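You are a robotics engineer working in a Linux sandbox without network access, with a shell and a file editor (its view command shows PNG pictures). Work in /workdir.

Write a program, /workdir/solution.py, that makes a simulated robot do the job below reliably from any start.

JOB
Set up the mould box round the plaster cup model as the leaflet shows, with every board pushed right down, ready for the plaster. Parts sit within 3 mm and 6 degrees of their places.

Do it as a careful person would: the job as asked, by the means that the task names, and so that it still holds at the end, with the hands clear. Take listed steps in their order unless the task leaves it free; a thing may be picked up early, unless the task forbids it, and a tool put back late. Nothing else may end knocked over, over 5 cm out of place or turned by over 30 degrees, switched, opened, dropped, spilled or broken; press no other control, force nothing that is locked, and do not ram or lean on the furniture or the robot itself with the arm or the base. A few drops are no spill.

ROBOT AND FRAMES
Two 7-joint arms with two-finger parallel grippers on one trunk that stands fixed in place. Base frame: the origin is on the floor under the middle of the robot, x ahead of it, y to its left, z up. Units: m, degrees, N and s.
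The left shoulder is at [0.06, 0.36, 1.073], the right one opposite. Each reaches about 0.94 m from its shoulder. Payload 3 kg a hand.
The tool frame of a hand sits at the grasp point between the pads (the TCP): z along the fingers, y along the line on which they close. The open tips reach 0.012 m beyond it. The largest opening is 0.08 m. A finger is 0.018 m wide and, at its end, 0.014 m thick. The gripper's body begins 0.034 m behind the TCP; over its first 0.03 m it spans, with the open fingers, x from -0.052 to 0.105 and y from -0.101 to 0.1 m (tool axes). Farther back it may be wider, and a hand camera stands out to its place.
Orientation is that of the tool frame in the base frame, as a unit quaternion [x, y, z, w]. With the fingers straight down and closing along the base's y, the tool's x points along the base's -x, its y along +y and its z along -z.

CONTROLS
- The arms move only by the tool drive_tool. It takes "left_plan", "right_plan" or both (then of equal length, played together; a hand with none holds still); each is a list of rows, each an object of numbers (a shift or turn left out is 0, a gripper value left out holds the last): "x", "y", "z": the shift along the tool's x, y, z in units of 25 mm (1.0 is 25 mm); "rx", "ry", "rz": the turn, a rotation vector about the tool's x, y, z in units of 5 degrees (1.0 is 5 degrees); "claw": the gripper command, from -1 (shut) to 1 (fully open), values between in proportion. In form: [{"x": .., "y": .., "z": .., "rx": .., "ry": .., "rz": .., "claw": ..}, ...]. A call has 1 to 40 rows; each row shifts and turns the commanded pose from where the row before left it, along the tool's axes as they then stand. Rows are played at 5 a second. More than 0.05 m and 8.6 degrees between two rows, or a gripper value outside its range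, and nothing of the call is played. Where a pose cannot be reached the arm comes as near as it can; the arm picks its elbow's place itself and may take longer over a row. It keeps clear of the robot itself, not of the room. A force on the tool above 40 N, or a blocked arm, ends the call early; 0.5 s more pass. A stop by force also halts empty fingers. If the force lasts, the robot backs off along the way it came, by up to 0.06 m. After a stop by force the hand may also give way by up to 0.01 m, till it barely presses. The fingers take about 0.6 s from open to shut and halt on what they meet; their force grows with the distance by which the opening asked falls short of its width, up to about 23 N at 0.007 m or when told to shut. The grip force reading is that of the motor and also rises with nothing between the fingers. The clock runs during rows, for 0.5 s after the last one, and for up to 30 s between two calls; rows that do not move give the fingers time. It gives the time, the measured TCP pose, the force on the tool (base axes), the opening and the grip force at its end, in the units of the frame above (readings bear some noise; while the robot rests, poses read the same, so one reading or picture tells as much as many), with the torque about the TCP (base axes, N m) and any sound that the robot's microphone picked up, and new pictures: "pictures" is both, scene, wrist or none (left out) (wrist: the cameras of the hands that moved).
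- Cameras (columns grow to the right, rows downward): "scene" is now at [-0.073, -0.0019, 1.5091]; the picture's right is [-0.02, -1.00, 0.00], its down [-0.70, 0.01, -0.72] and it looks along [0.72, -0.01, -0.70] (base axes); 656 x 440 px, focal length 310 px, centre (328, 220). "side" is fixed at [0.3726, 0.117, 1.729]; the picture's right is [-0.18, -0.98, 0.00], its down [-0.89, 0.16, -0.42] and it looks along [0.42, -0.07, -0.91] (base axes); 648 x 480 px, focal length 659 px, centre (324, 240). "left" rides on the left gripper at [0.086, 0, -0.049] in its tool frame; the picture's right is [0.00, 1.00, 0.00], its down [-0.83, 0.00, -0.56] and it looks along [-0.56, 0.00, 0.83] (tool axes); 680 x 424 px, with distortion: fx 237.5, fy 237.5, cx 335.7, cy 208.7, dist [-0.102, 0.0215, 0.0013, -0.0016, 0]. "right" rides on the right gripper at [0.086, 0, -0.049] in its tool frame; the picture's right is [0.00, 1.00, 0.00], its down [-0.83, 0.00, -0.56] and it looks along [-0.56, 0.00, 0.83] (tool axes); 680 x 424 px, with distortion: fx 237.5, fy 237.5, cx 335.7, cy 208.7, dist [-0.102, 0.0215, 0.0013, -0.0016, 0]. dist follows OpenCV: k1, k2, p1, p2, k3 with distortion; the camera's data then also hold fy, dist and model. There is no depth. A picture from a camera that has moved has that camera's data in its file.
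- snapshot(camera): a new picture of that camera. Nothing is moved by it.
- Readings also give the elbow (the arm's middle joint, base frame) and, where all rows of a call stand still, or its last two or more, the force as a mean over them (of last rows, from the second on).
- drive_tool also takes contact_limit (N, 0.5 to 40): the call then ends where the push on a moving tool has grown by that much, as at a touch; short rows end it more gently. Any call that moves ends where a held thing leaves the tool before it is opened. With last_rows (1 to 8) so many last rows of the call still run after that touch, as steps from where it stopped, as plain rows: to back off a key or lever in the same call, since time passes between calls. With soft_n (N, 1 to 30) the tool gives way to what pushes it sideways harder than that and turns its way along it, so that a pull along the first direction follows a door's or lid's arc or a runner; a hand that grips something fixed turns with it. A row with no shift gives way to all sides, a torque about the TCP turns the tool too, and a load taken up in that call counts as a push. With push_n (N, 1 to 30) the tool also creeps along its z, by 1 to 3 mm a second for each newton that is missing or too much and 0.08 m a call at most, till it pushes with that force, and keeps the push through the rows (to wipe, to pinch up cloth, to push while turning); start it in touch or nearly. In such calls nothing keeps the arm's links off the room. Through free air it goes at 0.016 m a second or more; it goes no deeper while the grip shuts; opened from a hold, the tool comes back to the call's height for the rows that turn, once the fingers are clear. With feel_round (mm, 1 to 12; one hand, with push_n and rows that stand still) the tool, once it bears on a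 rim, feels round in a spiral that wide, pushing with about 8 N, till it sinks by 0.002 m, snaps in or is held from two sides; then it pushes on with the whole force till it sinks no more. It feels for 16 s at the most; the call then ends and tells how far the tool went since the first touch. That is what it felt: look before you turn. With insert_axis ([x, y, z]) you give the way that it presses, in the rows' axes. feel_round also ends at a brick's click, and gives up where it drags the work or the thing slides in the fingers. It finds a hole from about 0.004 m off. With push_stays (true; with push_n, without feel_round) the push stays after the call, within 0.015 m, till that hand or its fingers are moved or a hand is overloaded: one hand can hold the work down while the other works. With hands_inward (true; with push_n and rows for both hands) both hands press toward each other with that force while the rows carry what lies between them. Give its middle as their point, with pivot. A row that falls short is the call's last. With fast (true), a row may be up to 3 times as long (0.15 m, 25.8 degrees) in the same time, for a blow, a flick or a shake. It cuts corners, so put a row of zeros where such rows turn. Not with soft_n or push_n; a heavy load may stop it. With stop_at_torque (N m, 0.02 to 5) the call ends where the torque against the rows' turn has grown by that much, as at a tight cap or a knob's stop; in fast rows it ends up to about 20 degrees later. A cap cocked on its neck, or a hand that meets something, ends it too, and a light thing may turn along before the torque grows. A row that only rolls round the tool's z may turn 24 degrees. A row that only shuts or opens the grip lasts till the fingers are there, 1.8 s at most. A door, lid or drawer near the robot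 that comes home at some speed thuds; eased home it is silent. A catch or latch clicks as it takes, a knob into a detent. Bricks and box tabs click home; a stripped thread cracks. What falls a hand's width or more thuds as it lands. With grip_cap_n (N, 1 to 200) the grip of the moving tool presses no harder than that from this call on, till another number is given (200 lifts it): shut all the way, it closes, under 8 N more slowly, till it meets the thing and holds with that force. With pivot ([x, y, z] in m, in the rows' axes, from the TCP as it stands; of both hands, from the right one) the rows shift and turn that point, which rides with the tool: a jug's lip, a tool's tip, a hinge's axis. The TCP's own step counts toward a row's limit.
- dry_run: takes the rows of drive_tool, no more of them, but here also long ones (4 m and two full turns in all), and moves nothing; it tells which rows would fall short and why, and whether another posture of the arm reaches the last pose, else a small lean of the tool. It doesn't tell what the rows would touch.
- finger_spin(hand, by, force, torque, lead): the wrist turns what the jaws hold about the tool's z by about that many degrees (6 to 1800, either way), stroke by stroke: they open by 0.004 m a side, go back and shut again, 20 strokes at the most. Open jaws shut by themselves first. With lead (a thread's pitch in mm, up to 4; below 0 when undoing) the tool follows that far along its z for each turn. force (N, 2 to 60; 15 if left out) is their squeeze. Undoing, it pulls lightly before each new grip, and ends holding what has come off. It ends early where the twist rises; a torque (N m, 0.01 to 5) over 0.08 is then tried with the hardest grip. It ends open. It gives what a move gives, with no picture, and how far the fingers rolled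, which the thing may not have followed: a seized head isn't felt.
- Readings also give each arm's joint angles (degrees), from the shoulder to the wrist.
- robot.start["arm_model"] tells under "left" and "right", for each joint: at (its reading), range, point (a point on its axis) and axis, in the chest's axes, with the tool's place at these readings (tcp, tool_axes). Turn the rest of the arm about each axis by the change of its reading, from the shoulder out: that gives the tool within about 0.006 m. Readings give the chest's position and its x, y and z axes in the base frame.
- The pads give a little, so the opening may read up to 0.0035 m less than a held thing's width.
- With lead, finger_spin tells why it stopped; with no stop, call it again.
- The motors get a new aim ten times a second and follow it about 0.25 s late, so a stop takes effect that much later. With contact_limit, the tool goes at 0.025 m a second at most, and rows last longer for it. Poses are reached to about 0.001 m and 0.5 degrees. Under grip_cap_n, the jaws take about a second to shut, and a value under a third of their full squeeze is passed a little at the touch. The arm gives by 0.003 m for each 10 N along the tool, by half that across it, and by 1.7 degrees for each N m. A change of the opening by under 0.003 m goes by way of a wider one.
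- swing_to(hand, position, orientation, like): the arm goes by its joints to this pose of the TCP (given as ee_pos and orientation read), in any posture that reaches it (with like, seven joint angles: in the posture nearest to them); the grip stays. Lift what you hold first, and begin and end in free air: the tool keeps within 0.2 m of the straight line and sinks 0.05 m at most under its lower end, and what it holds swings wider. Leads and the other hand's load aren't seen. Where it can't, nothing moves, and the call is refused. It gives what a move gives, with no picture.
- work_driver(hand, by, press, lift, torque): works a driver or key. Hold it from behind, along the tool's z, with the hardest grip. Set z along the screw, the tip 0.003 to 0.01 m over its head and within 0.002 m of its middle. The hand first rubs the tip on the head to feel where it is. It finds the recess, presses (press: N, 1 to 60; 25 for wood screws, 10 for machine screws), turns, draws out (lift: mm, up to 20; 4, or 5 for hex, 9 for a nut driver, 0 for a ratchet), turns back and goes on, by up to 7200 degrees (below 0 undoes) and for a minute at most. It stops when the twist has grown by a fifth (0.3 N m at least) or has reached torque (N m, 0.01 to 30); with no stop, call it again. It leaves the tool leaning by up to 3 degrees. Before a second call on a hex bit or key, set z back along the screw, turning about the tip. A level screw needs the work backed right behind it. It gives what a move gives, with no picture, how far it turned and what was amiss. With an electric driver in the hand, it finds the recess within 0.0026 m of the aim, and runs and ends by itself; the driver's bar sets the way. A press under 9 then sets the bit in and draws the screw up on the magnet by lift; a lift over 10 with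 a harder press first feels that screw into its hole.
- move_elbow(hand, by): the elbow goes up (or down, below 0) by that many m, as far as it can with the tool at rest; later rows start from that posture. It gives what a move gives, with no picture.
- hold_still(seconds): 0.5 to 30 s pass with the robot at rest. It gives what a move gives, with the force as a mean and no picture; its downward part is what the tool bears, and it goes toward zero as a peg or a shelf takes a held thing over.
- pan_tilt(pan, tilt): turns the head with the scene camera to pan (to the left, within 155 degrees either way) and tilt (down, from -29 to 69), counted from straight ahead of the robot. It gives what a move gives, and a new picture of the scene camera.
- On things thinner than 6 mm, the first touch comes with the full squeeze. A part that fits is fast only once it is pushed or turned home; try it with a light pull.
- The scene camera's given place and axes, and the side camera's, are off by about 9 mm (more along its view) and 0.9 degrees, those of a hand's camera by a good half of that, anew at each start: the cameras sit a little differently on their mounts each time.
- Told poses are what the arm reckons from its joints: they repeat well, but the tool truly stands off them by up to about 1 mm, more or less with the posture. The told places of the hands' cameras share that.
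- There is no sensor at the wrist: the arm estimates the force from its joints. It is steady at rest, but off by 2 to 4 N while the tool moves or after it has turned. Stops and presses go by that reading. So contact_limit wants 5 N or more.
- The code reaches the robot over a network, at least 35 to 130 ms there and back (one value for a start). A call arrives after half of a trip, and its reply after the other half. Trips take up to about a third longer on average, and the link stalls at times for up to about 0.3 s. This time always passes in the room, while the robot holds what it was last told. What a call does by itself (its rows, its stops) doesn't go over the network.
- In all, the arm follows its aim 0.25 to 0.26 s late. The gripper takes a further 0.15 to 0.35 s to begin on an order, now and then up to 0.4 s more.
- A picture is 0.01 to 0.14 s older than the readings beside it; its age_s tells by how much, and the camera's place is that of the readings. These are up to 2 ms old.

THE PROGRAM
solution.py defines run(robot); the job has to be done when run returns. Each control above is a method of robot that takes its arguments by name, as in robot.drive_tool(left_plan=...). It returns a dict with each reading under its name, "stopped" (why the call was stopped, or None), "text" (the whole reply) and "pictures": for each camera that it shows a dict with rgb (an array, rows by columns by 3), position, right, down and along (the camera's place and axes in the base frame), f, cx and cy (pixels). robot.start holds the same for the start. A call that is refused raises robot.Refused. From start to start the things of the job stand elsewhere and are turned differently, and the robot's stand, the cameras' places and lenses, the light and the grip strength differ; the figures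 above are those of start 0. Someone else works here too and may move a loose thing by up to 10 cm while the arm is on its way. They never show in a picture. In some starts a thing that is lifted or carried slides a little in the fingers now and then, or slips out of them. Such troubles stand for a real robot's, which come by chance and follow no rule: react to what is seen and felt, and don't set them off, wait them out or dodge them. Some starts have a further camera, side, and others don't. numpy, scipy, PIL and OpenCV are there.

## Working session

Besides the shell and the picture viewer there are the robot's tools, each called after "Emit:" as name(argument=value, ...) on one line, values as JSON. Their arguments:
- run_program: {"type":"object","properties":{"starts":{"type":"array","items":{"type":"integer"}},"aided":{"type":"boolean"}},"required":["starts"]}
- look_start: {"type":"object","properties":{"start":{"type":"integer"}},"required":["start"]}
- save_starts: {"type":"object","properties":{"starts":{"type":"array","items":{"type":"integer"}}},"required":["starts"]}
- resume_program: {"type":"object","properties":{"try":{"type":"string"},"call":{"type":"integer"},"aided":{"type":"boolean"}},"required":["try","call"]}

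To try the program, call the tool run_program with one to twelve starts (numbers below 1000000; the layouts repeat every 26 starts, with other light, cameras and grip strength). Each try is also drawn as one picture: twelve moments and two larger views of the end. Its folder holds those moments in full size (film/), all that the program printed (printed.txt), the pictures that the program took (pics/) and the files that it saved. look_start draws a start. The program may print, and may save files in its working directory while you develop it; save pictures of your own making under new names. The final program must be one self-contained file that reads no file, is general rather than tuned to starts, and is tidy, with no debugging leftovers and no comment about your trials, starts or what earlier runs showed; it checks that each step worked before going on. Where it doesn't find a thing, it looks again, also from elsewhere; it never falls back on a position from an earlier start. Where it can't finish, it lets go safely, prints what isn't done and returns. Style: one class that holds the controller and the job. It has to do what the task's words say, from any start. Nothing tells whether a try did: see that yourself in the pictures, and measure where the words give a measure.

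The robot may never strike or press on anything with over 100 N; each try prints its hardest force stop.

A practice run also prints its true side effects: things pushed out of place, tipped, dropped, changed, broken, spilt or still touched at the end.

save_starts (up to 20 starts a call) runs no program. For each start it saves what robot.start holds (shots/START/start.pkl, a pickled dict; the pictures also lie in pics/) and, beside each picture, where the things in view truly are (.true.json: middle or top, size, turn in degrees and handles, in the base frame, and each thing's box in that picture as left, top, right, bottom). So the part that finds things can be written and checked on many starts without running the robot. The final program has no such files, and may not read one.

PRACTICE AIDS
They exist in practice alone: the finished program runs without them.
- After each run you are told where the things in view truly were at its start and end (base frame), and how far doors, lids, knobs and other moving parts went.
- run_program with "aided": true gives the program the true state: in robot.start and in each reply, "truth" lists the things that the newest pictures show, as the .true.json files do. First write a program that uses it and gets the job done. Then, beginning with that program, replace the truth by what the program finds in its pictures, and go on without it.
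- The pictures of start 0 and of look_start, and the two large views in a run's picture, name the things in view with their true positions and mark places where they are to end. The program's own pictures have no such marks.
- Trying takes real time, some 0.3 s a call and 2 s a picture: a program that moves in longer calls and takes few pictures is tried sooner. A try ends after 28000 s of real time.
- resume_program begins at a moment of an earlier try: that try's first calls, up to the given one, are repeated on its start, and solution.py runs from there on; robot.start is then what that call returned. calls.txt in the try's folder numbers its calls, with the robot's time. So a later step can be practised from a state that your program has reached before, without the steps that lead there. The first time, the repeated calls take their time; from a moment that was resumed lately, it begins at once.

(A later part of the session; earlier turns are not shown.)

```bash
cd /workdir; cat src/d_find.py
```

```text
    # ------------------------------------------------------------------ the parts

    def things(self, but=None):
        """All that is known to stand on the table or the plate, as (kind, frame)."""
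        return [('spindle', self.plate @ pose((0.0, 0.0, PLATE_THICK)))] * (but != 'spindle') \
            + [(step.kind, self.plate @ step.seat) for step in self.steps if step.done and step is not but] \
            + [(part.kind, part.frame) for part in self.loose if part is not but]

    def solids(self, but=None):
        return [(frame, part_boxes(kind)) for kind, frame in self.things(but)]

    def screens(self, but=None):
        """The solids that may hide a part: the other things, the plate and the rack."""
        return self.solids(but) + [(self.plate, part_boxes('plate'))] + [(frame, part_boxes('slot')) for frame in self.rack]

    def spot_round(self, view, kind, floor=TABLE):
        """Frames on this floor at which the picture shows a patch of a round part's colour and outline."""
        material, rings = {'cup': 'brass', 'ring': 'black'}.get(kind, kind), CUP_PIN if kind == 'cup' else ROUND[kind]
        skin, eye = round_skin(rings, 24), self.eye(view)
        match, found = self.colour(view, material) * self.clear_pixels(view), []
        for level in (0.45, 0.65, 0.85, 0.25):
            for patch in cv2.findContours((match > level).astype(np.uint8), cv2.RETR_LIST, cv2.CHAIN_APPROX_NONE)[0]:
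                moments = cv2.moments(patch)
                if moments['m00'] < 6:
                    continue
                ray = self.rays(view, [(moments['m10'] / moments['m00'], moments['m01'] / moments['m00'])])[0]
                if ray[2] > -0.35:
                    continue
                middle = eye + ray * (floor + (rings[0][1] + rings[-1][1]) / 2 - eye[2]) / ray[2]
                frame = pose((middle[0], middle[1], floor))
                wanted = cv2.convexHull(self.project(view, apply(frame, skin)).astype(np.float32))
                hull = cv2.convexHull(patch.astype(np.float32))
                common = cv2.intersectConvexConvex(wanted, hull)[0]
                overlap = common / (cv2.contourArea(wanted) + cv2.contourArea(hull) - common)
                if overlap * moments['m00'] / cv2.contourArea(hull) > (0.33 if kind == 'cup' else 0.55) \
                        and all(gap(frame, other) > 0.006 for other in found) and self.plausible(view, kind, frame):
                    found.append(frame)
        return found

    def plausible(self, view, kind, frame):
        """Whether a patch isn't a drawing on the leaflet, and a brass pin has the cup's white top round it."""
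        if self.behind_leaflet(frame[:3, 3]):
            return False
        if kind != 'cup':
            return True
        top = apply(frame, round_skin([(0.012, CUP_PIN[0][1])], 24))
        return self.sample(view, top[None], self.colour(view, 'cup'))[0].mean() > 0.65

    def fit_part(self, views, kind, guess, but=None):
        """Fit a part that stands upright near the guess; a board is also tried farther along its length."""
        screens = self.solids(but) + [(self.plate, part_boxes('plate'))]
        if kind in ROUND:
            return self.fit(views, lambda n: shifted(guess, (*n, 0.0)), [shape_of(kind, screens)], (0.01, 0.01), (5, 3, 2))
        screens.append((guess, [((-RACK_HALF, -0.09, -RACK_FLOOR), (RACK_HALF, 0.09, RACK_HEIGHT - RACK_FLOOR))]))

        def fit_from(start):
            return self.fit(views, lambda n: shifted(start, (*n[:2], 0.0)) @ pose(yaw=n[2]), [shape_of(kind, screens)],
                            (0.01, 0.01, 3.0), (7, 4, 2.5, 2))

        best = fit_from(guess)
        first = best.frame
        slides = (0.004, 0.009) if but else (0.012, 0.025, 0.04) if 0.3 < best.share < 0.68 else ()
        for slide, side in product(slides, (-1, 1)):
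            fit = fit_from(first @ pose((side * slide, 0.0, 0.0)))
            if fit.ends * fit.share > 1.05 * best.ends * best.share:
                best = fit
        return best

    def filled(self, view, kind, frame, but=None):
        """The share of a part's top that shows its colour, if it stands at this frame; None if that can't be seen."""
        if kind in BOARD:
            height, cuts = BOARD[kind]
            points = np.array([(x, 0.0, height) for x in np.linspace(-0.075, 0.075, 31)
                               if all(abs(x - at) > GROOVE_WIDTH for at, depth in cuts if depth > 0)])
        else:
            radius, height = (CUP_PIN if kind == 'cup' else ROUND[kind])[-1]
            points = round_skin([({'key': 0.005, 'cup': 0.0015}.get(kind, 0.7 * radius), height - 0.001)], 16)
        points = apply(frame, points)
        points = points[~hidden(self.eye(view), points, self.solids(but), 0.002)]
        if len(points) < 8:
            return None
        match, shown = self.sample(view, points[None], self.colour(view, shape_of(kind, []).material), self.clear_pixels(view))
        return match[shown > 0.99].mean() if (shown > 0.99).sum() >= 8 else None

    def spot_boards(self, views, kind, middle, span, floor=TABLE + RACK_FLOOR):
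        """Frames of upright boards, found by the narrow top edge that the views agree on; the best first."""
        cell = 0.002
        level = self.grid(middle, span + BOARD_HALF, cell, floor + BOARD[kind][0])
        total, weight = 0.0, 1e-3
        for view in views:
            clear = self.clear_pixels(view)
            match, shown = self.sample(view, level, self.colour(view, kind if kind == 'bar' else kind + ' top') * clear, clear)
            total, weight = total + match, weight + shown
        top = (total / weight * (weight > min(1.5, len(views) - 0.5))).astype(np.float32) ** 2
        scores = []
        for yaw in range(0, 180, 3):
            along, across, _ = np.abs(apply(pose(yaw=-yaw), self.grid((0, 0), 0.1, cell, 0.0))).transpose(2, 0, 1)
            inside = (along < BOARD_HALF) & (across < 0.004)
            around = (along < BOARD_HALF + 0.015) & (across < 0.02) & ((across > 0.008) | (along > BOARD_HALF + 0.003))
            scores.append(cv2.filter2D(top, -1, (inside / inside.sum() - 0.8 * around / around.sum()).astype(np.float32)))
        score, yaws, found = np.max(scores, 0), 3 * np.argmax(scores, 0), []
        while score.max() > 0.2 and len(found) < 4:
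            at = np.unravel_index(score.argmax(), score.shape)
            found.append(pose((*level[at][:2], floor), yaws[at]))
            along, across, _ = np.abs(apply(inverse(found[-1]), level)).transpose(2, 0, 1)
            score[(along < 2 * BOARD_HALF) & (across < 0.025)] = 0.0
        return found

    def find_leaflet(self, views):
        """The leaflet's frame, from the marks on it that two views share: x points behind it, y along its foot."""
        sift, points = cv2.SIFT_create(), []
        marks = [sift.detectAndCompute(cv2.cvtColor(view.rgb, cv2.COLOR_RGB2GRAY), self.clear_pixels(view).astype(np.uint8))
                 for view in views]
        for (first, (spots, looks)), (second, (others, like)) in combinations(zip(views, marks), 2):
            base = self.eye(second) - self.eye(first)
            if np.linalg.norm(base) < 0.05 or min(len(spots), len(others)) < 2:
                continue
            pairs = [a for a, b in cv2.BFMatcher().knnMatch(looks, like, k=2) if a.distance < 0.8 * b.distance]
            if not pairs:
                continue
            one = self.rays(first, [spots[pair.queryIdx].pt for pair in pairs])
            two = self.rays(second, [others[pair.trainIdx].pt for pair in pairs])
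            normal = np.cross(one, two)
            size = np.maximum(np.linalg.norm(normal, axis=1), 1e-6)
            depth = (np.cross(base, two) * normal).sum(1) / size ** 2
            good = (np.abs(normal @ base) / size < 0.002) & (size > 0.12) & (depth > 0.05)
            points += list((self.eye(first) + depth[:, None] * one)[good])
        points = np.reshape(points, (-1, 3)) - (*self.plate[:2, 3], TABLE)
        points = points[(points[:, 2] > 0.04) & (points[:, 2] < LEAFLET_HEIGHT) & (np.hypot(*points[:, :2].T) < 0.45)]
        best = (12, None)
        for yaw, lean in product(range(0, 360, 2), np.tan(np.radians(np.arange(10, 41, 3)))):
            foot = points @ (heading(yaw) - (0, 0, lean))
            counts = np.convolve(np.histogram(foot, np.arange(0.08, 0.4, 0.004))[0], (1, 1), 'valid')
            if counts.max() > best[0]:
                best = (counts.max(), pose((*self.plate[:2, 3], TABLE), yaw) @ pose((0.084 + 0.004 * counts.argmax(), 0, 0), 0.0,
                                                                                  np.degrees(np.arctan(lean))))
        return best[1]

    def find_round(self, views, kind):
        """The round parts of a kind that several views agree on, the surest first."""
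        spots = [(number, frame) for number, view in enumerate(views) for frame in self.spot_round(view, kind)]
        found = []
        while spots:
            groups = [[spot for spot in spots if gap(spot[1], frame) < 0.005] for _, frame in spots]
            group = max(groups, key=len)
            eyes = np.array([self.eye(views[number]) for number, _ in group])
            spots = [spot for spot in spots if gap(spot[1], group[0][1]) > 0.012]
            if np.ptp(eyes, axis=0).max() > 0.06:
                fit = self.fit_part([views[number] for number, _ in group], kind, group[0][1])
                if fit.share > 0.6 and self.off_plate(fit.frame):
                    found.append(fit.frame)
        return found

    def find_racked(self, views, kind, count):
        """Add so many boards of a kind to the loose parts, as far as they stand upright beside the plate."""
        boards = [part for part in self.loose if part.kind in BOARD]
        guesses = self.spot_boards(views, kind, self.plate[:3, 3], 0.4)
        if kind == 'pale':
            guesses[count:count] = [part.frame @ pose((0.0, side * RACK_PITCH, 0.0)) for part, side in product(boards, (-1, 1))]
        wanted = len(boards) + count

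        def vacant(frame):
            return self.off_plate(frame) and all(gap(frame, part.frame) > 0.1 or abs((inverse(part.frame) @ frame)[1, 3]) > 0.02
                                                 for part in boards)

        for guess in guesses:
            if len(boards) < wanted and vacant(guess):
                fit = self.fit_part(views, kind, guess)
                self.note('racked', kind, fit.frame[:2, 3], fit.share)
                if self.backdrop is not None and 0.25 < fit.share < 0.75:
                    top = pose((0.0, 0.0, BOARD[kind][0]))
                    leaning = [self.fit_stray(views, kind, fit.frame @ top @ nudge((0, 0, 0, lean, 0, 0)) @ inverse(top)) for lean in (0.0, -0.14, 0.14)]
                    self.note('free fit', max(other.share for other in leaning), np.degrees(np.arcsin(max(leaning, key=lambda other: other.share).frame[2, :2])))
                    fit = max([fit] + [other for other in leaning if other.share > max(0.66, fit.share + 0.08)], key=lambda other: other.share)
                if fit.share > 0.45 and vacant(fit.frame):
                    boards.append(self.settled(kind, fit.frame))
                    self.loose.append(boards[-1])

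    def silhouette_score(self, views, kind):
        """A function that tells, for many poses of a part, how much of its colour they explain that nothing else does."""
        floor, maps = self.table_map.reshape(-1, 3), []
        alike = [(frame, part_boxes(kind)) for other, frame in self.things() if other == kind]
        for view in views:
            eye = self.eye(view)
            match, shown = self.sample(view, self.table_map, self.colour(view, kind), self.clear_pixels(view))
            gain = (match - 0.45) * shown
            gain[(gain > 0) & (self.backdrop | hidden(eye, floor, alike, 0.003).reshape(gain.shape))] = 0.0
            hit = np.minimum(first_hit(eye, floor, self.screens(), 0.0), 1.0)
            maps.append((np.float32(eye - floor[0]), cv2.GaussianBlur(gain, (0, 0), 0.7), (1.0 - hit.reshape(gain.shape)) * (eye[2] - TABLE)))

        def score(places, turns, points, normals):
            points, normals = np.float32(turns @ points.T + (places - floor[0])[..., None]), np.float32(turns @ normals.T)
            total = 0.3 * np.minimum(points[:, 2].min(1), 0.0)
            for eye, gain, screen in maps:
                back = eye[:, None] - points
                column, row = ((eye[axis] - back[:, axis] * eye[2] / back[:, 2]) / MAP_CELL for axis in (0, 1))
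                facing = np.maximum((back * normals).sum(1), 0.0) / np.linalg.norm(back, axis=1)
                shown = points[:, 2] > cv2.remap(screen, column, row, cv2.INTER_NEAREST) - 0.003
                total += (facing * shown * cv2.remap(gain, column, row, cv2.INTER_LINEAR)).sum(1) / len(maps)
            return total

        return score

    def spot_stray(self, views, kind):
        """Likely frames of a part that may lie any way up, the best first: many guesses climb to where its colour is."""
        score, random = self.silhouette_score(views, kind), self.random
        places = self.table_map[self.off_ground(self.table_map) < 0.08]
        places = random.choice(places, 30000) + random.uniform(0.005, 0.11, (30000, 1)) * (0, 0, 1)
        turns = Rotation.random(len(places), random).as_matrix()
        places = np.tile(places[np.argsort(-score(places, turns, *hull_samples('key', 12, random)[:2]))[:2000]], (5, 1))
        turns = turns[:len(places)]
        for count, samples, spread in ((600, 100, 0.02), (200, 150, 0.012), (80, 300, 0.006), (40, 800, 0.003)):
            points, normals, middle = hull_samples(kind, samples, random)
            scores = score(places, turns, points, normals)
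            order, crowd = [], Counter()
            for guess in np.argsort(-scores):
                cell = tuple(places[guess, :2] // 0.03)
                crowd[cell] += 1
                order += [guess] * (crowd[cell] <= count // 8)
            order = order[:count]
            places, turns, scores = places[order], turns[order], scores[order]
            for _ in range(80):
                shift, turn = spread * random.random((len(order), 1)) * random.normal(size=(2, len(order), 3))
                moved, turned = places + shift, Rotation.from_rotvec(1.5 * turn / points.max()).as_matrix() @ turns
                new = score(moved, turned, points, normals)
                better = new > scores
                places[better], turns[better], scores[better] = moved[better], turned[better], new[better]
        frames = []
        for best in np.argsort(-scores):
            frame = rigid(places[best], turns[best])
            if scores[best] > 0.0 and all(KDTree(apply(other, points)).query(apply(frame, points))[0].max() > 0.015 for other in frames):
                frames.append(frame)
                self.note('spot', frame[:3, 3], scores[best] * 1e4)
        return [frame @ flip @ pose(-middle) for frame in frames[:6] for flip in (pose(), pose(pitch=180.0))]

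    def fit_stray(self, views, kind, guess):
        """Fit a part that may lie any way up near the guess."""
        shape = shape_of('cup body' if kind == 'cup' else kind, self.screens())
        middle = pose(part_skin(kind).mean(0))
        return self.fit(views, lambda n: guess @ middle @ nudge(n) @ inverse(middle), [shape], (0.01,) * 3 + (0.15,) * 3, (8, 5, 3, 2))

    def settled(self, kind, frame):
        """A loose part at a freely fitted frame: one that stands upright, or a stray."""
        lean, pitch = np.degrees(np.arcsin(np.abs(frame[2, 1::-1])))
        upright = frame[2, 2] > 0.0 and lean < 3.5 and pitch < (1.5 if kind in BOARD else 3.5)
        if not upright:
            return Record(kind=kind, frame=frame, stray=True)
        x, y, z = frame[:3, 3]
        floor = min((TABLE, TABLE + RACK_FLOOR, PLATE_TOP - GROOVE_DEPTH, PLATE_TOP), key=lambda level: abs(level - z))
        return Record(kind=kind, frame=pose((x, y, floor if abs(floor - z) < 0.003 else z), yaw_of(frame)), stray=False)

    def find_stray(self, views, kind):
        """Look for one more part of a kind, lying anywhere and any way up. Returns whether one was found."""
        def merit(fit):
            return fit.share * fit.count * (kind not in DISCS or fit.frame[2, 2] > -0.1)

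        best = max((self.fit_stray(views, kind, guess) for guess in self.spot_stray(views, kind)), key=merit, default=None)
        if best is None:
            return False
        for _ in range(8):
            if 0.4 < best.share < 0.75:
                shaken = best.frame @ nudge(self.random.normal(size=6) * np.repeat((0.004, 0.05), 3))
                best = max(best, self.fit_stray(views, kind, shaken), key=merit)
        self.note('stray fits', kind, [(round(float(best.share), 2), best.count)])
        if best.share < 0.66 or best.count < len(views) * (60 if kind in BOARD else 16):
            return False
        frame = best.frame
        for step in self.steps:
            seat, points = self.plate @ step.seat, part_skin(kind)[::9]
            if step.kind == kind and not step.done and step.source is not None \
                    and KDTree(apply(seat, part_skin(kind))).query(apply(frame, points))[0].max() < 0.004:
                step.done = True
                return True
        self.loose.append(self.settled(kind, frame))
        return True

    def off_plate(self, frame):
        return np.abs(apply(inverse(self.plate), frame[:3, 3])[:2]).max() > PLATE_HALF

    def table_votes(self, views):
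        """For each cell of the table's map, how many views show it bare, and how many covered by something unknown."""
        bodies = [apply(frame, part_skin(kind)) for kind, frame in self.things() + [('plate', self.plate)]]
        bare, covered = 0.0, 0.0
        for view in views:
            clear = cv2.erode(self.clear_pixels(view, bodies), np.ones((7, 7)), borderValue=0)
            table, shown = self.sample(view, self.table_map, self.colour(view, 'table'), clear)
            bare, covered = bare + (shown > 0.99) * table, covered + (shown > 0.99) * (1.0 - table)
        return bare, covered

    def behind_leaflet(self, points):
        return np.zeros(points.shape[:-1], bool) if self.leaflet is None else apply(inverse(self.leaflet), points)[..., 0] > 0.0

    def off_ground(self, points):
        """How far these points lie outside the stretch of table on which the parts first stood."""
        return (points[..., :2] @ self.ground[:, :2].T + self.ground[:, 2]).max(-1)

    def note_surroundings(self, views):
        """Note the rack, the stretch of table that the parts stand on, and what is to be seen beyond it."""
        self.rack = [part.frame for part in self.loose if part.kind in BOARD]
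        feet = [apply(frame, part_skin(kind))[:, :2] for kind, frame in self.things() + [('plate', self.plate)]]
        self.ground = ConvexHull(np.vstack(feet)).equations
        beyond = (self.table_votes(views)[1] > 0.7) & (self.off_ground(self.table_map) > 0.02)
        self.backdrop = (cv2.dilate(np.uint8(beyond), np.ones((5, 5))) > 0) | self.behind_leaflet(self.table_map)

    def take_stock(self, views):
        """Note every loose part, and all else that is in the way, from these views."""
        self.loose = []
        wanted = self.missing()
        for kind in filter(wanted.get, ROUND):
            self.loose += [Record(kind=kind, frame=frame, stray=False) for frame in self.find_round(views, kind)[:wanted[kind]]]
        for kind in filter(wanted.get, ('dark', 'bar', 'pale')):
            self.find_racked(views, kind, wanted[kind])
        slots = [apply(part.frame, part_skin('slot')) for part in self.loose if part.kind in BOARD and not part.stray
                 and abs(part.frame[2, 3] - TABLE - RACK_FLOOR) < 0.003]
        while self.backdrop is not None and any([self.find_stray(views, kind) for kind in self.missing()]):
            pass
        bare, covered = self.table_votes(views)
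        taken = cv2.morphologyEx(np.uint8((covered > 0.7) & (bare < 0.5 + 0.15 * covered)), cv2.MORPH_OPEN, np.ones((2, 2)))
        points = self.table_map[taken > 0] + (0.0, 0.0, RACK_HEIGHT)
        self.clutter = np.vstack([points[~self.behind_leaflet(points)]] + slots)

    def missing(self):
        """How many parts of each kind are neither in place nor known to lie somewhere."""
        return Counter(step.kind for step in self.steps if not step.done) - Counter(part.kind for part in self.loose)

    def locate(self, views, part):
        """Where a part that was last seen close by stands now, or None."""
        def guesses():
            yield part.frame
            if part.kind in ROUND:
                yield from self.spot_round(views[-1], part.kind, part.frame[2, 3])
            else:
                for frame in self.spot_boards(views, part.kind, part.frame[:3, 3], 0.02, part.frame[2, 3]):
                    yield frame @ pose(yaw=180.0 * (abs(wrap(yaw_of(frame) - yaw_of(part.frame))) > 90))

        for guess in guesses():
            if gap(guess, part.frame) < 0.012:
                fit = self.fit_part(views, part.kind, guess, part)
                if fit.share > 0.6 and fit.count > 20 and (self.filled(views[-1], part.kind, fit.frame, part) or 0.0) > 0.5:
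                    return fit.frame
        return None

    def fit_held(self, view, start, slides=()):
        """Fit the part that the hand holds, from this frame in the tool's and, for a board, from these slides of it.

        Returns its frame in the tool's, and the share of its edges that fit.
        """
        kind, base = self.load.kind, view.tool @ start
        screens = self.solids() + [(self.plate, part_boxes('plate'))]
        if kind in ROUND:
            fit = self.fit([view], lambda n: base @ pose((*n, 0.0)), [shape_of('cup body' if kind == 'cup' else kind, screens)],
                           (0.004, 0.0007), (8, 4, 2))
        else:
            pivot = pose(self.load.grip[:3, 3])

            def fit_from(sink, pitch):
                begin = base @ pivot @ pose((0.0, 0.0, -sink), 0.0, pitch)
                return self.fit([view], lambda n: begin @ nudge(n) @ inverse(pivot), [shape_of(kind, screens)],
                                (0.002, 0.0005, 0.002, 0.005, 0.03, 0.005), (10, 6, 3, 2))

            fit = fit_from(0.0, 0.0)
            for slide in slides:
                other = fit_from(*slide)
                if other.ends * other.share > 1.1 * fit.ends * fit.share:
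                    fit = other
        return inverse(view.tool) @ fit.frame, fit.share

    def in_place(self, view, step):
        """Whether the picture shows a step's part in its seat."""
        seat = self.plate @ step.seat
        screens = self.solids(step) + [(self.plate, part_boxes('plate'))]
        fit = self.fit([view], lambda n: shifted(seat, (*n, 0.0)), [shape_of(step.kind, screens)], (0.003, 0.003), (5, 3, 2))
        filled = self.filled(view, step.kind, fit.frame, step)
        self.note('in place', step.kind, fit.numbers, fit.share, fit.count, filled)
        return fit.share > 0.5 and gap(fit.frame, seat) < 0.0025 and (filled or 0.0) > 0.4
```

```bash
cd /workdir; cat src/e_plan.py
```

```text
    # ------------------------------------------------------------------ planning

    def obstacles(self, but=None, slide=0.0):
        """Points on everything that a hand must keep off, with the plate slid by so much."""
        here, self.plate = self.plate, shifted(self.plate, slide)
        clouds = [self.clutter] + [apply(frame, part_skin(kind)) for kind, frame in self.things(but) + [('plate', self.plate)]]
        self.plate = here
        if self.leaflet is not None:
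            clouds.append(apply(self.leaflet, box_skin((-0.004, -0.5, 0.0), (-0.003, 0.5, LEAFLET_HEIGHT + 0.04), 0.012)))
        return np.vstack(clouds)

    @staticmethod
    def clearance(frame, boxes, cloud, enough=0.02):
        """How far these boxes, carried by the frame, stay from the points; counted up to enough."""
        points = apply(inverse(frame), cloud)
        low, high = np.min(boxes, (0, 1)) - enough, np.max(boxes, (0, 1)) + enough
        return min(enough, distance(points[((points > low) & (points < high)).all(1)], boxes))

    def strain(self, hand, frame):
        """How awkward a pose is for the arm; infinite if it is out of reach."""
        slack, turn = self.slack(hand, frame), abs(self.wrist_turn(hand, frame) - TURN_MIDDLE[hand])
        if slack < 0.005 or turn > TURN_RANGE or gap(frame, self.home[OTHER[hand]]) < HANDS_APART - 0.05:
            return np.inf
        return 2.0 * ramp(slack, 0.025, 0.005) ** 2 + 0.3 * (turn / TURN_RANGE) ** 2

    def was_refused(self, hand, frame):
        return any(hand == who and np.allclose(frame, where, atol=0.02) for who, where in self.refused)

    def best_pose(self, hand, frames, opening, cloud):
        """(cost, pose) for the pose among these that is easiest on the arm and clearest for the hand."""
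        best = (np.inf, None)
        for strain, frame in sorted(((self.strain(hand, frame), frame) for frame in frames), key=lambda pair: pair[0]):
            if strain >= best[0]:
                break
            if self.was_refused(hand, frame):
                continue
            tips = apply(frame, corners(*finger_boxes(opening)[0]))[:, 2].min()
            fingers = self.clearance(frame, finger_boxes(opening), cloud[cloud[:, 2] > tips - 0.001])
            body = min(self.clearance(frame, body_boxes(), cloud), lowest(frame, body_boxes()) - TABLE)
            if fingers > 0.001 and body > 0.003:
                cost = strain + 3.0 * ramp(fingers, 0.006, 0.001) + 3.0 * ramp(body, 0.015, 0.003)
                best = min(best, (cost, frame), key=lambda pair: pair[0])
        return best

    def plan(self, kind, source, target, but, turning=True):
        """The best way to take a thing from one frame to another in one grip, or None."""
        if kind in BOARD:
            grips = [(0.04 * abs(tilt) + 15.0 * abs(along) + 10.0 * max(along, 0.0), grip_pose(kind, tilt, along))
                     for tilt, along in product((0, 10, -10, 18, -20, -30, -40), GRIP_ALONG[kind])]
        else:
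            grips = [((0.08 if kind == 'key' else 0.04) * abs(tilt), grip_pose(kind, tilt)) for tilt in (0, 10, -10, 18, -20, -28, -36, -45, -55)]
        yaws = (0.0, 180.0) if kind in BOARD else np.arange(0.0, 360.0, 15.0)
        cloud = self.obstacles(but)
        clouds = [cloud, cloud if turning else self.obstacles(but, target[:3, 3] - source[:3, 3])]
        near = [cloud[np.linalg.norm(cloud[:, :2] - end[:2, 3], axis=1) < 0.3] for cloud, end in zip(clouds, (source, target))]
        best = Record(cost=np.inf)
        for (cost, grip), hand in product(sorted(grips, key=lambda pair: pair[0]), HANDS):
            cost += 0.2 * (hand != self.active)
            room = self.clearance(grip, body_boxes(), part_skin(kind.split()[0]))
            cost += 2.0 * ramp(room, 0.012, 0.002) * (kind in BOARD)
            if cost >= best.cost or room < 0.001:
                continue
            poses = [[end @ pose(yaw=yaw) @ grip for yaw in yaws] for end in (source, target)]
            if min(self.strain(hand, frame) for frame in poses[1]) == np.inf:
                continue
            pick_cost, pick = self.best_pose(hand, poses[0], self.wide(kind), near[0])
            if cost + pick_cost >= best.cost:
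                continue
            if not turning:
                poses[1] = [shifted(pick, target[:3, 3] - source[:3, 3])]
            place_cost, place = self.best_pose(hand, poses[1], self.wide(kind), near[1])
            if cost + pick_cost + place_cost < best.cost:
                best = Record(cost=cost + pick_cost + place_cost, hand=hand, grip=grip, pick=pick, place=place)
        return best if best.cost < np.inf else None

    @staticmethod
    def wide(kind):
        """The opening with which the fingers go round a thing."""
        return HOLD[kind][0] + (0.0095 if kind in BOARD else 0.012)

    def free_slides(self):
        """The straight slides on the table that the plate can make without touching anything."""
        cell = 0.003
        level = self.grid(self.plate[:3, 3], 0.39, cell, 0.0)
        cloud = np.vstack([self.clutter] + [apply(part.frame, part_skin(part.kind)) for part in self.loose])
        taken = np.zeros(level.shape[:2], np.uint8)
        column, row = ((cloud[:, :2] - level[0, 0, :2]) / cell).round().astype(int).T
        inside = (np.minimum(row, column) >= 0) & (np.maximum(row, column) < len(taken))
        taken[row[inside], column[inside]] = 1
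        square = np.abs(apply(pose(yaw=-yaw_of(self.plate)), self.grid((0, 0), 0.132, cell, 0.0))).max(-1) < PLATE_HALF
        blocked = cv2.dilate(taken, square.astype(np.uint8))
        room = (distance_transform_edt(1 - blocked) - distance_transform_edt(blocked)) * cell
        slides = self.grid((0, 0), 0.24, 0.006, 0.0).reshape(-1, 3)
        ways = np.linspace(0, 1, 40)[:, None, None] * slides
        rooms = map_coordinates(room, (ways[..., 1] / cell + len(room) // 2, ways[..., 0] / cell + len(room) // 2), order=1)
        return slides[(rooms >= np.minimum(0.009, rooms[0] - 0.0005 + 0.1 * np.linalg.norm(ways, axis=-1))).all(0)]

    def slide_nearer(self, step):
        """The slide that brings the places for this step and its like within easy reach, or None if none is worth it."""
        def alike(kind):
            return kind == step.kind or (kind in BOARD and step.kind in BOARD)

        store = np.mean([part.frame[:3, 3] for part in self.loose if alike(part.kind)], axis=0)
        shoulder = min(self.shoulder.values(), key=lambda place: np.linalg.norm(place - store))
        seats = np.array([(self.plate @ other.seat)[:3, 3] for other in self.steps if alike(other.kind) and not other.done])
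        slides = np.vstack([np.zeros(3), self.free_slides()])
        far = np.linalg.norm((seats[:, None] + slides - shoulder)[..., :2], axis=-1).max(0)
        cost = np.maximum(far, EASY_REACH) + 0.15 * np.linalg.norm(slides, axis=1)
        return slides[cost.argmin()] if cost[0] - cost.min() > 0.012 else None

    def choose(self, step):
        """The plan and the loose part that suit this step best; (None, None) if there is no way."""
        plans = [(self.plan(step.kind, part.frame, self.plate @ step.seat, part), part)
                 for part in self.loose if part.kind == step.kind and not part.stray]
        return min((pair for pair in plans if pair[0]), key=lambda pair: pair[0].cost, default=(None, None))

    def slide_clear(self, step, cost):
        """A short slide of the plate after which this step is much easier than at this cost, or None."""
        here, best = self.plate, (cost - 1.0, None)
        slides = [slide for slide in self.free_slides() if np.allclose(wrap(slide, 0.024), 0.0) and slide.any()]
        for slide in sorted(slides, key=np.linalg.norm)[:60]:
            if 15.0 * np.linalg.norm(slide) + 1.0 >= best[0]:
                break
            self.plate = shifted(here, slide)
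            plan, _ = self.choose(step)
            if plan is not None and plan.cost + 15.0 * np.linalg.norm(slide) < best[0]:
                best = (plan.cost + 15.0 * np.linalg.norm(slide), slide)
        self.plate = here
        return best[1]

    def free_spots(self, part):
        """Frames on bare table, among the places where parts have stood, with the most room round this part."""
        tree = KDTree(self.obstacles(part)[:, :2])
        frames = np.array([pose(place, yaw) for place in self.table_map[::5, ::5].reshape(-1, 3)
                           if np.linalg.norm(place - self.middle) < 0.36 for yaw in range(0, 360, 30)])
        feet = frames[:, None, :2, 3] + frames[:, None, :2, 0] * np.linspace(-1, 1, 7)[:, None] * part_skin(part.kind)[:, 0].max()
        room = np.minimum(tree.query(feet)[0].min(1), 0.07) - 0.1 * np.abs(frames[:, 0, 3] - self.plate[0, 3])
        room[self.off_ground(feet).max(1) > 0.015] = -np.inf
        return frames[room > max(room.max() - 0.015, 0.0)]

    def plan_rescue(self, part):
        """The best way to take up a fallen part and stand it on the table, or None."""
        kind, choices = part.kind, []
        for cost, grip, held, width, way in fallen_grips(kind):
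            pick = part.frame @ grip
            for more, stance in stances(kind) if pick[2, 2] < -0.55 else ():
                if (stance @ held)[2, 2] < -0.7 and lowest(stance @ held, body_boxes()) > 0.012:
                    choices += [Record(cost=cost + more + 3.0 * (1.0 + pick[2, 2]) + self.strain(hand, pick), hand=hand, pick=pick, held=held,
                                       opening=min(OPEN, width + 0.013), way=way, stance=stance) for hand in HANDS]
                    break
        cloud, own, spots = self.obstacles(part), apply(part.frame, part_skin(kind)), self.free_spots(part)
        cloud = np.vstack([cloud] + [apply(frame, part_skin('slot')) for frame in self.rack])
        near = cloud[np.linalg.norm(cloud - own.mean(0), axis=1) < 0.4]
        for plan in sorted(choices, key=lambda plan: plan.cost):
            fingers = finger_boxes(plan.opening)
            path = [plan.pick @ pose(-back * plan.way) for back in (0.0, 0.012, 0.025, 0.04)]
            path += [raised(path[-1], up) for up in (0.02, 0.045, 0.08)]
            if plan.cost == np.inf or self.was_refused(plan.hand, plan.pick) \
                    or lowest(plan.pick, fingers) < TABLE + 0.001 or lowest(plan.pick, body_boxes()) < TABLE + 0.005:
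                continue
            if all(self.clearance(frame, fingers, near) > 0.002 and self.clearance(frame, body_boxes(), np.vstack([near, own])) > 0.004
                   for frame in path):
                _, place = self.best_pose(plan.hand, spots @ plan.stance @ plan.held, plan.opening, cloud)
                if place is not None:
                    plan.stand = place @ inverse(plan.held)
                    return plan
        return None

    def plan_slide(self, slide):
        """How to draw the plate along: by its spindle, or by the cup once that is on."""
        cup = [step for step in self.steps if step.kind == 'cup' and step.done]
        kind, seat, but = ('cup top', cup[0].seat, cup[0]) if cup else ('spindle', pose((0.0, 0.0, PLATE_THICK)), 'spindle')
        handle = self.plate @ seat
        return kind, self.plan(kind, handle, shifted(handle, slide), but, turning=False)
```

```bash
cd /workdir; cat src/f_job.py
```

```text
    # ------------------------------------------------------------------ getting ready

    def note(self, *words):
        pass

    def take_over(self, hand):
        """Make room for this hand by parking the other."""
        if hand != self.active:
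            self.park(OTHER[hand])
            self.active = hand

    def view_from(self, hand, frame):
        """A picture from this pose, or from the nearest that is clear of the trunk and the other hand."""
        frame = shifted(frame, (max(0.0, self.home[hand][0, 3] - frame[0, 3]), 0.0, 0.0))
        while gap(frame, self.home[OTHER[hand]]) < HANDS_APART:
            frame = shifted(frame, (0.0, 0.01 * np.sign(self.shoulder[hand][1]), 0.0))
        self.go(hand, self.within_reach(hand, frame), rest=2)
        return self.look(hand)

    def rise(self, hand):
        self.take_over(hand)
        here = self.aim[hand]
        self.go(hand, self.within_reach(hand, raised(here, max(0.0, HIGH - here[2, 3])), 0.005))
        if self.opening(hand) < OPEN - 0.005:
            self.set_fingers(hand, OPEN)

    def find_plate(self):
        """Find the plate roughly with the head's camera, looking about if need be."""
        self.plate = self.spot_plate(self.make_view('scene', self.robot.start['pictures']['scene']))
        for pan in (0, 35, -35, 70, -70):
            if self.plate is not None:
                break
            for hand in HANDS:
                self.park(hand)
            self.plate = self.spot_plate(self.make_view('scene', self.call('pan_tilt', pan=pan, tilt=45)['pictures']['scene']))
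        return self.plate is not None

    def set_up_camera(self, hand):
        """Calibrate a hand's camera on the plate."""
        side, rough = np.sign(self.shoulder[hand][1]), self.plate
        for attempt in range(4):
            self.rise(hand)
            self.plate, self.mount[hand] = rough, self.told_mount[hand]
            x, y, _ = rough[:3, 3]
            views = [self.view_from(hand, hand_pose((x - 0.08 - 0.04 * attempt, y, HIGH - 0.02), -10 * side))]
            self.white[hand] = self.measure_white(views[0], (x, y))
            self.plate = self.search_plate(views[0], rough, 0.14, np.arange(-45, 45, 3), (0.0, -0.018, 0.018))
            x, y, _ = self.plate[:3, 3]
            ahead = self.azimuth(hand, (x, y)) + 20 * side
            for z, yaw, tilt in ((0.88, 60, 0), (0.88, -60, 0), (0.87, 0, 18), (0.89, 0, -14)):
                views.append(self.view_from(hand, hand_pose((x, y, z), ahead + yaw, tilt)))
            good = self.calibrate(views)
            self.note('calibrated', hand, good, self.plate[:3, 3], yaw_of(self.plate))
            if good:
                return True
        return False

    def get_ready(self):
        """Set up both hand cameras, take stock, and turn the plate's frame to face the leaflet."""
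        if not self.find_plate():
            raise Stuck('the casting plate was not found')
        for hand in HANDS[::-1]:
            if not self.set_up_camera(hand):
                raise Stuck(f'the {hand} hand cannot see the plate clearly')
        self.middle = self.plate[:3, 3]
        self.table_map = self.grid(self.middle, MAP_HALF, MAP_CELL, TABLE)
        self.note_surroundings(self.survey())
        ahead = np.degrees(np.arctan2(self.middle[1], self.middle[0])) if self.leaflet is None else yaw_of(self.leaflet)
        self.plate = self.plate @ pose(yaw=90.0 * round((ahead - yaw_of(self.plate)) / 90.0))

    def survey(self):
        """Look over the table from above, with either hand, until every part that is still wanted has been found.

        Returns the views.
        """
        views = []
        for hand, scale, yaw in ((self.active, 1.0, 0), (OTHER[self.active], 0.8, -30), (OTHER[self.active], 1.5, 40)):
            self.rise(hand)
            side = np.sign(self.shoulder[hand][1])
            for x, y in ((-0.10, 0.17), (-0.27, 0.08), (-0.27, -0.10), (-0.10, -0.19), (-0.02, 0.0)):
                spot = self.middle + (scale * x, scale * y * side, 0.0)
                views.append(self.view_from(hand, hand_pose((*spot[:2], HIGH - 0.01), side * yaw, -8)))
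            self.check_boards(views[-5:])
            if self.leaflet is None:
                self.leaflet = self.find_leaflet(views[-5:])
            self.take_stock(views)
            self.note('survey', dict(self.missing()), self.plate[:2, 3], [(part.kind, part.frame[:3, 3], part.frame[2, :3]) for part in self.loose if part.stray])
            if not self.missing():
                break
        return views

    def check_boards(self, views):
        """Follow the plate, and reopen the step of any board that no longer stands in its seat and isn't held by others."""
        standing = [step for step in self.steps if step.done and step.kind in BOARD]
        if not self.follow_plate(views[-1]):
            for step in standing:
                step.done = False
            self.follow_plate(views[-1])
            for step in standing:
                step.done = True
        for step in standing:
            if step.kind == standing[-1].kind and not any(self.in_place(view, step) for view in views[::-1]):
                step.done = False

    # ------------------------------------------------------------------ handling

    def travel(self, hand, goal, opening=None):
        """Go to a pose by the lowest way that keeps the hand and its load clear of everything."""
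        self.take_over(hand)
        start, cloud = self.aim[hand], self.obstacles()
        bodies = [(np.eye(4), finger_boxes(max(self.opening(hand), opening or 0.0)) + body_boxes())]
        if self.load is not None:
            bodies.append((inverse(self.load.grip), part_boxes(self.load.kind)))
        for height in np.arange(max(start[2, 3], goal[2, 3]), HIGH + 0.1, 0.015):
            up, over = (raised(end, height - end[2, 3]) for end in (start, goal))
            path = [self.within_reach(hand, frame, 0.004) for frame in [up] + self.between(hand, up, over, 0.035)]
            if all(self.clearance(frame @ offset, boxes, cloud) > 0.014 for frame in path for offset, boxes in bodies):
                break
        return self.go(hand, path[0], *path, path[-1], goal, opening=opening, rest=2, step=0.036)

    def grasp(self, hand, kind, goal):
        """Go straight down round a thing and shut the fingers. Returns whether they hold its width."""
        self.settle(hand, raised(goal, self.aim[hand][2, 3] - goal[2, 3]), tries=1)
        stopped = self.move(hand, goal, step=0.02, contact_limit=8.0)
        if not stopped:
            self.settle(hand, goal, tries=1)
            self.set_fingers(hand, 0.0)
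        self.note('grasp', kind, bool(stopped), self.miss(hand, goal)[0], self.opening(hand))
        return not stopped and self.holds(hand, kind)

    def holds(self, hand, kind):
        return -0.0045 < self.opening(hand) - HOLD[kind][0] < 0.0015

    def let_go(self, hand, opening, way=(0.0, 0.0, 0.0)):
        """Open the fingers, draw them back along this way in the tool's axes, and lift the hand."""
        self.set_fingers(hand, opening)
        self.load, self.aim[hand] = None, self.tool(hand)
        back = self.aim[hand] @ pose(-0.03 * np.array(way))
        self.go(hand, back, self.within_reach(hand, raised(back, HOVER), 0.003), step=0.02, rest=2)

    def slide_plate(self, slide):
        """Draw the plate over the table."""
        before = self.plate
        kind, plan = self.plan_slide(slide)
        self.note('slide', kind, slide, plan and (plan.hand, float(plan.cost)))
        if plan is None:
            return
        hand = plan.hand
        self.travel(hand, raised(plan.pick, HOVER + 0.02), self.wide(kind))
        if not self.follow_plate(self.look(hand)) or gap(self.plate, before) > 0.006:
            self.survey()
            return
        goal = shifted(plan.pick, self.plate[:3, 3] - before[:3, 3])
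        if self.grasp(hand, kind, goal):
            self.move(hand, shifted(goal, slide), step=0.012, rest=2)
            self.note('slid', self.force(hand))
            self.plate = shifted(self.plate, (self.tool(hand)[:3, 3] - goal[:3, 3]) * (1, 1, 0))
        self.let_go(hand, self.wide(kind))
        if not self.follow_plate(self.look(hand)):
            self.survey()

    def viewpoints(self, plan, part, turn):
        """Poses of the hand from which to look at a part before it is gripped, as they follow from its latest frame."""
        if part.kind in ROUND:
            for height in (OVER_ALL - TABLE, HOVER):
                yield raised(part.frame @ turn @ plan.grip, height)
            return
        over = turn @ shifted(plan.grip, (min(0.0, -0.009 - plan.grip[0, 3]), 0.0, HOVER))
        beside = [self.within_reach(plan.hand, part.frame @ shifted(over, (0.0, side, 0.03)), 0.01) for side in (-0.05, 0.05)]
        _, frame = self.best_pose(plan.hand, beside, self.wide(part.kind), self.obstacles())
        if frame is not None:
            yield frame
        yield part.frame @ over

    def pick(self, plan, part):
        """Take up a part. Returns whether it is in the hand."""
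        hand, kind, views = plan.hand, part.kind, []
        turn = inverse(part.frame) @ plan.pick @ inverse(plan.grip)
        for goal in self.viewpoints(plan, part, turn):
            if not self.travel(hand, self.within_reach(hand, goal, 0.004), self.wide(kind)):
                self.refused.append((hand, plan.pick))
                return False
            views = views * (kind in BOARD) + [self.look(hand)]
            found = self.locate(views, part)
            self.note('hover', kind, None if found is None else found[:3, 3] - part.frame[:3, 3])
            if found is None and (kind in ROUND or len(views) > 1):
                return False
            part.frame = part.frame if found is None else found
        frame = part.frame @ turn
        if found is None:
            return False
        if kind in BOARD:
            self.go(hand, self.within_reach(hand, raised(frame @ plan.grip, 0.04), 0.003), step=0.025)
        if not self.grasp(hand, kind, frame @ plan.grip):
            self.let_go(hand, self.wide(kind))
            return False
        held = between_pads(inverse(self.tool(hand)) @ frame)
        self.loose = [other for other in self.loose if other is not part]
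        self.load = Record(kind=kind, hand=hand, grip=inverse(held), source=self.tool(hand) @ held)
        self.load.mark, self.load.share = self.fit_held(self.look(hand), held)
        self.note('taken', self.load.mark[:3, 3] - held[:3, 3], self.load.share)
        return not self.move(hand, raised(self.aim[hand], 0.03), step=0.012)

    def unslipped(self, view, step):
        """Whether the load sits in the fingers as it did when it was taken; if not, its new grip is noted."""
        load = self.load
        if not self.holds(load.hand, load.kind):
            self.note('LOST', self.opening(load.hand))
            return False
        frame, share = self.fit_held(view, load.mark, product((0.004, 0.008, 0.013, 0.018), (0.0, -4.0, 4.0)))
        points = [(side * BOARD_HALF * (load.kind in BOARD), 0.0, 0.0) for side in (-1, 1)]
        slip = min(np.abs(apply(before @ frame, points) - points)[:, ::2].max() for before in (inverse(load.mark), load.grip))
        self.note('held', float(slip), float(share), self.opening(load.hand))
        leeway = 1.0 + 0.3 * step.slips
        if slip < leeway * 0.0027 and share * leeway ** 2 > 0.4 * load.share:
            return True
        step.slips += 1
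        if load.kind in BOARD and share > 0.7:
            load.grip = inverse(between_pads(frame))
        return False

    def set_down(self, frame):
        """Stand the load at this frame, on the table or in its slot of the rack, and let go of it."""
        load, hand = self.load, self.load.hand
        over = self.within_reach(hand, raised(frame @ load.grip, 0.04), 0.003)
        if self.opening(hand) > 0.004 and self.travel(hand, over):
            for aside in (0.0, 0.0015, -0.0015, 0.003, -0.003):
                goal = frame @ pose((0.0, aside, 0.0)) @ load.grip
                self.go(hand, raised(goal, 0.03), step=0.008, rest=2)
                self.settle(hand, raised(goal, 0.03))
                self.move(hand, raised(goal, -0.004), step=0.003, contact_limit=7.0)
                self.note('set down', self.miss(hand, goal)[0])
                if load.kind in ROUND or self.miss(hand, goal)[0][2] > -0.01 or not self.holds(hand, load.kind):
                    break
        self.let_go(hand, self.wide(load.kind))

    def rescue(self, part):
        """Take up a part that has fallen over and stand it on the table. Returns whether there was a way to try."""
        plan = self.plan_rescue(part)
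        self.note('RESCUE', part.kind, plan and (plan.hand, float(plan.cost), plan.opening, plan.held[:3, 3], plan.pick[:3, 2], plan.stand[:3, 3], plan.stance[2, :3]))
        if plan is None:
            return False
        hand = plan.hand
        self.refused.append((hand, plan.pick))
        if not self.travel(hand, plan.pick @ pose(-0.04 * plan.way), plan.opening):
            self.note('not reached', *self.miss(hand, plan.pick @ pose(-0.04 * plan.way)))
            return True
        self.move(hand, plan.pick, step=0.01, contact_limit=8.0)
        shift, turn = self.miss(hand, plan.pick)
        self.note('approached', shift, turn)
        if np.linalg.norm(shift) < 0.005:
            self.set_fingers(hand, 0.0)
            self.note('shut', self.opening(hand), self.force(hand))
            out = raised(self.aim[hand] @ pose(-0.012 * plan.way), 0.012)
            self.move(hand, out, self.within_reach(hand, raised(out, 0.07), 0.004), step=0.01, contact_limit=12.0)
            self.note('lifted', self.opening(hand), self.force(hand))
            if 0.005 < self.opening(hand) < plan.opening - 0.006:
                self.loose = [other for other in self.loose if other is not part]
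                self.load = Record(kind=part.kind, hand=hand, grip=plan.held)
                self.stand_up(plan)
        self.let_go(hand, plan.opening, plan.way)
        return True

    def stand_up(self, plan):
        """Turn a rescued part upright in the air and lower it until it rests on the table."""
        hand, load = plan.hand, self.load
        arrived = self.travel(hand, raised(plan.stand @ load.grip, 0.05))
        view = self.look(hand)
        start = view.tool @ inverse(load.grip)
        fit = self.fit_stray([view], load.kind, start)
        self.note('over the spot', arrived, self.opening(hand), fit.share, fit.count, fit.numbers)
        self.settle(hand, raised(plan.stand @ load.grip, 0.02), tries=2)
        self.move(hand, raised(plan.stand @ load.grip, -0.025), step=0.004, contact_limit=7.0)
        self.note('stood', *self.miss(hand, plan.stand @ load.grip))

    def place_pose(self, step):
        """How the load is to be turned in its seat for the easiest pose of the hand, or None if there is none."""
        load, seat = self.load, self.plate @ step.seat
        turns = [pose(yaw=yaw) for yaw in ((0.0, 180.0) if load.kind in BOARD else np.arange(0.0, 360.0, 15.0))]
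        _, frame = self.best_pose(load.hand, [seat @ turn @ load.grip for turn in turns], self.wide(load.kind), self.obstacles())
        return None if frame is None else inverse(seat) @ frame @ inverse(load.grip)

    def sight(self, step):
        """Look at the load and at the plate under it. Returns whether both are as they should be."""
        load = self.load
        view, before = self.look(load.hand), self.plate
        if not self.unslipped(view, step):
            return False
        seen = self.follow_plate(view, [(view.tool @ inverse(load.grip), part_boxes(load.kind))])
        self.note('plate', seen, self.plate[:3, 3] - before[:3, 3], float(yaw_of(self.plate) - yaw_of(before)))
        return seen

    def put(self, plan, step):
        """Carry the load to its seat and lower it in. Returns whether it is past every rim."""
        load, hand, gates = self.load, plan.hand, GATES[step.kind]
        step.misses = 0
        turn = inverse(self.plate @ step.seat) @ plan.place @ inverse(plan.grip)

        def goal(height):
            return raised(self.plate @ step.seat @ turn @ pose((*HOPS[step.misses], 0.0)) @ load.grip, height)

        for _ in range(3):
            before = self.plate
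            over = goal(max(gates[0][0] + 0.014, OVER_ALL - 0.04 - (self.plate @ step.seat)[2, 3]))
            if not self.travel(hand, self.within_reach(hand, over, 0.004)) or not self.sight(step):
                return False
            if gap(self.plate, before) < 0.005:
                break
            turn = self.place_pose(step)
            if turn is None:
                return False
        foot = inverse(load.grip)[:3, 3]
        self.go(hand, goal(gates[0][0]), step=0.02, rest=2)
        for start, end in gates:
            while True:
                if not self.sight(step):
                    return False
                self.move(hand, goal(start))
                self.settle(hand, goal(start), foot)
                before = self.miss(hand, goal(start), foot)
                stopped = self.move(hand, goal(end), step=0.003, rest=2, contact_limit=10.0)
                short = -self.miss(hand, goal(max(end, 0.0)))[0][2]
                self.note('PUSH', step.misses, bool(stopped), float(short), end, 'before', *before, 'after', self.miss(hand, goal(0.0), foot)[0][:2], self.force(hand))
                if not self.holds(hand, load.kind):
                    return False
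                if short < (0.0016 if end > 0.0 else 0.0022):
                    break
                self.move(hand, goal(start), step=0.004, rest=2)
                step.misses += 1
                if step.misses == len(HOPS):
                    return False
        if end > 0.0:
            stopped = self.move(hand, goal(-0.003), step=0.004, contact_limit=12.0)
            self.note('down', bool(stopped), float(-self.miss(hand, goal(0.0))[0][2]), self.force(hand))
        return True

    def press(self, step, along):
        """Push a board down with the shut fingertips near this place along it. Returns how high its top still stands."""
        top = raised(self.plate @ step.seat, BOARD[step.kind][0] - HOLD[step.kind][1])
        cloud, choices = self.obstacles(step), []
        for hand, tilt, off in product(HANDS, (0, 12, -12, -25, -40), (0.0, -0.012, 0.012, -0.03, 0.03, -0.045, 0.045)):
            if abs(along + off) < 0.06 and (abs(along + off) > 0.01 or not tilt):
                frames = [top @ pose((along + off, 0.0, 0.0), yaw) @ grip_pose(step.kind, tilt) for yaw in (0.0, 180.0)]
                choices += [(self.strain(hand, frame) + 30.0 * abs(off) + 0.02 * abs(tilt) + 0.7 * (hand != self.active), hand, frame)
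                            for frame in frames]
        for cost, hand, frame in sorted(choices, key=lambda choice: choice[0]):
            if cost < np.inf and self.clearance(frame, body_boxes(), cloud) > 0.006:
                break
        else:
            return np.inf
        self.travel(hand, self.within_reach(hand, raised(frame, max(0.02, step.proud + 0.015)), 0.003), 0.0)
        self.go(hand, raised(frame, step.proud + 0.006), step=0.02)
        self.move(hand, raised(frame, -0.014), step=0.003, contact_limit=30.0)
        step.proud = max(0.0, -self.miss(hand, frame)[0][2])
        self.note('pressed', step.kind, along, float(step.proud), self.force(hand))
        self.aim[hand] = self.tool(hand)
        self.move(hand, raised(self.aim[hand], 0.008), step=0.004, rest=0)
        self.go(hand, self.within_reach(hand, raised(self.aim[hand], 0.025), 0.003), step=0.02)
        return step.proud

    def press_home(self, step):
        """Press a board in the middle, and at its ends too if it stands proud. Returns whether it is right down."""
        for _ in range(3):
            if self.press(step, 0.0) < 0.0016:
                return True
            self.press(step, -0.045)
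            self.press(step, 0.045)
        return self.press(step, 0.0) < 0.002

    def make_room(self, step):
        """The plan and the part for a step, after sliding the plate if that makes it easier."""
        group = 'board' if step.kind in BOARD else step.kind
        slide = None if group in self.cramped else self.slide_nearer(step)
        if slide is not None:
            self.slide_plate(slide)
        plan, part = self.choose(step)
        if plan is None or plan.cost > 4.0:
            slide = self.slide_clear(step, plan.cost if plan else np.inf)
            if slide is not None:
                self.cramped.add(group)
                self.slide_plate(slide)
                plan, part = self.choose(step)
        return plan, part

    def seated(self, step):
        """Whether the hand that has just left a part sees it in its seat, from where it is or from higher up."""
        hand = self.active
        for lift in (0.0, 0.04, 0.04):
            if lift:
                self.go(hand, self.within_reach(hand, raised(self.aim[hand], lift), 0.004), rest=2)
            view = self.look(hand)
            if self.follow_plate(view) and self.in_place(view, step):
                return True
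        return False

    def attempt(self, step):
        """One go at a step. Returns whether it has worked."""
        plan, part = self.make_room(step)
        self.note('STEP', step.kind, plan and (plan.hand, float(plan.cost), plan.grip[:3, 3], float(np.degrees(np.arcsin(plan.grip[0, 2])))))
        if plan is None:
            return False
        lifted = self.pick(plan, part)
        if self.load is None:
            return False
        step.source = self.load.source
        if not (lifted and self.put(plan, step)):
            self.set_down(step.source)
            return False
        hand = plan.hand
        step.proud = max(0.0, (self.tool(hand) @ inverse(self.load.grip))[2, 3] - (self.plate @ step.seat)[2, 3])
        self.let_go(hand, self.wide(step.kind))
        step.done = True
        step.done = self.seated(step) and (step.kind in ROUND or self.press_home(step) and self.seated(step))
        self.note('verified', step.done)
        return step.done

    def run(self):
        try:
            self.get_ready()
            while step := next((step for step in self.steps if not step.done), None):
                strays = sorted((part for part in self.loose if part.stray), key=lambda part: -apply(part.frame, part_skin(part.kind))[:, 2].mean())
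                if self.rescues < 12 and any(self.rescue(part) for part in strays):
                    self.rescues += 1
                    self.survey()
                    continue
                found = any(part.kind == step.kind and not part.stray for part in self.loose)
                step.tries += 1 if found else 3
                if step.tries > 9:
                    raise Stuck(f'the {NAMES[step.kind]} could not be ' + ('put in place' if found else 'found'))
                if not (found and self.attempt(step)):
                    self.survey()
        except Stuck as trouble:
            print(f'Not finished: {trouble}. Not in place:', ', '.join(NAMES[step.kind] for step in self.steps if not step.done))
        for hand in HANDS:
            self.park(hand)
```

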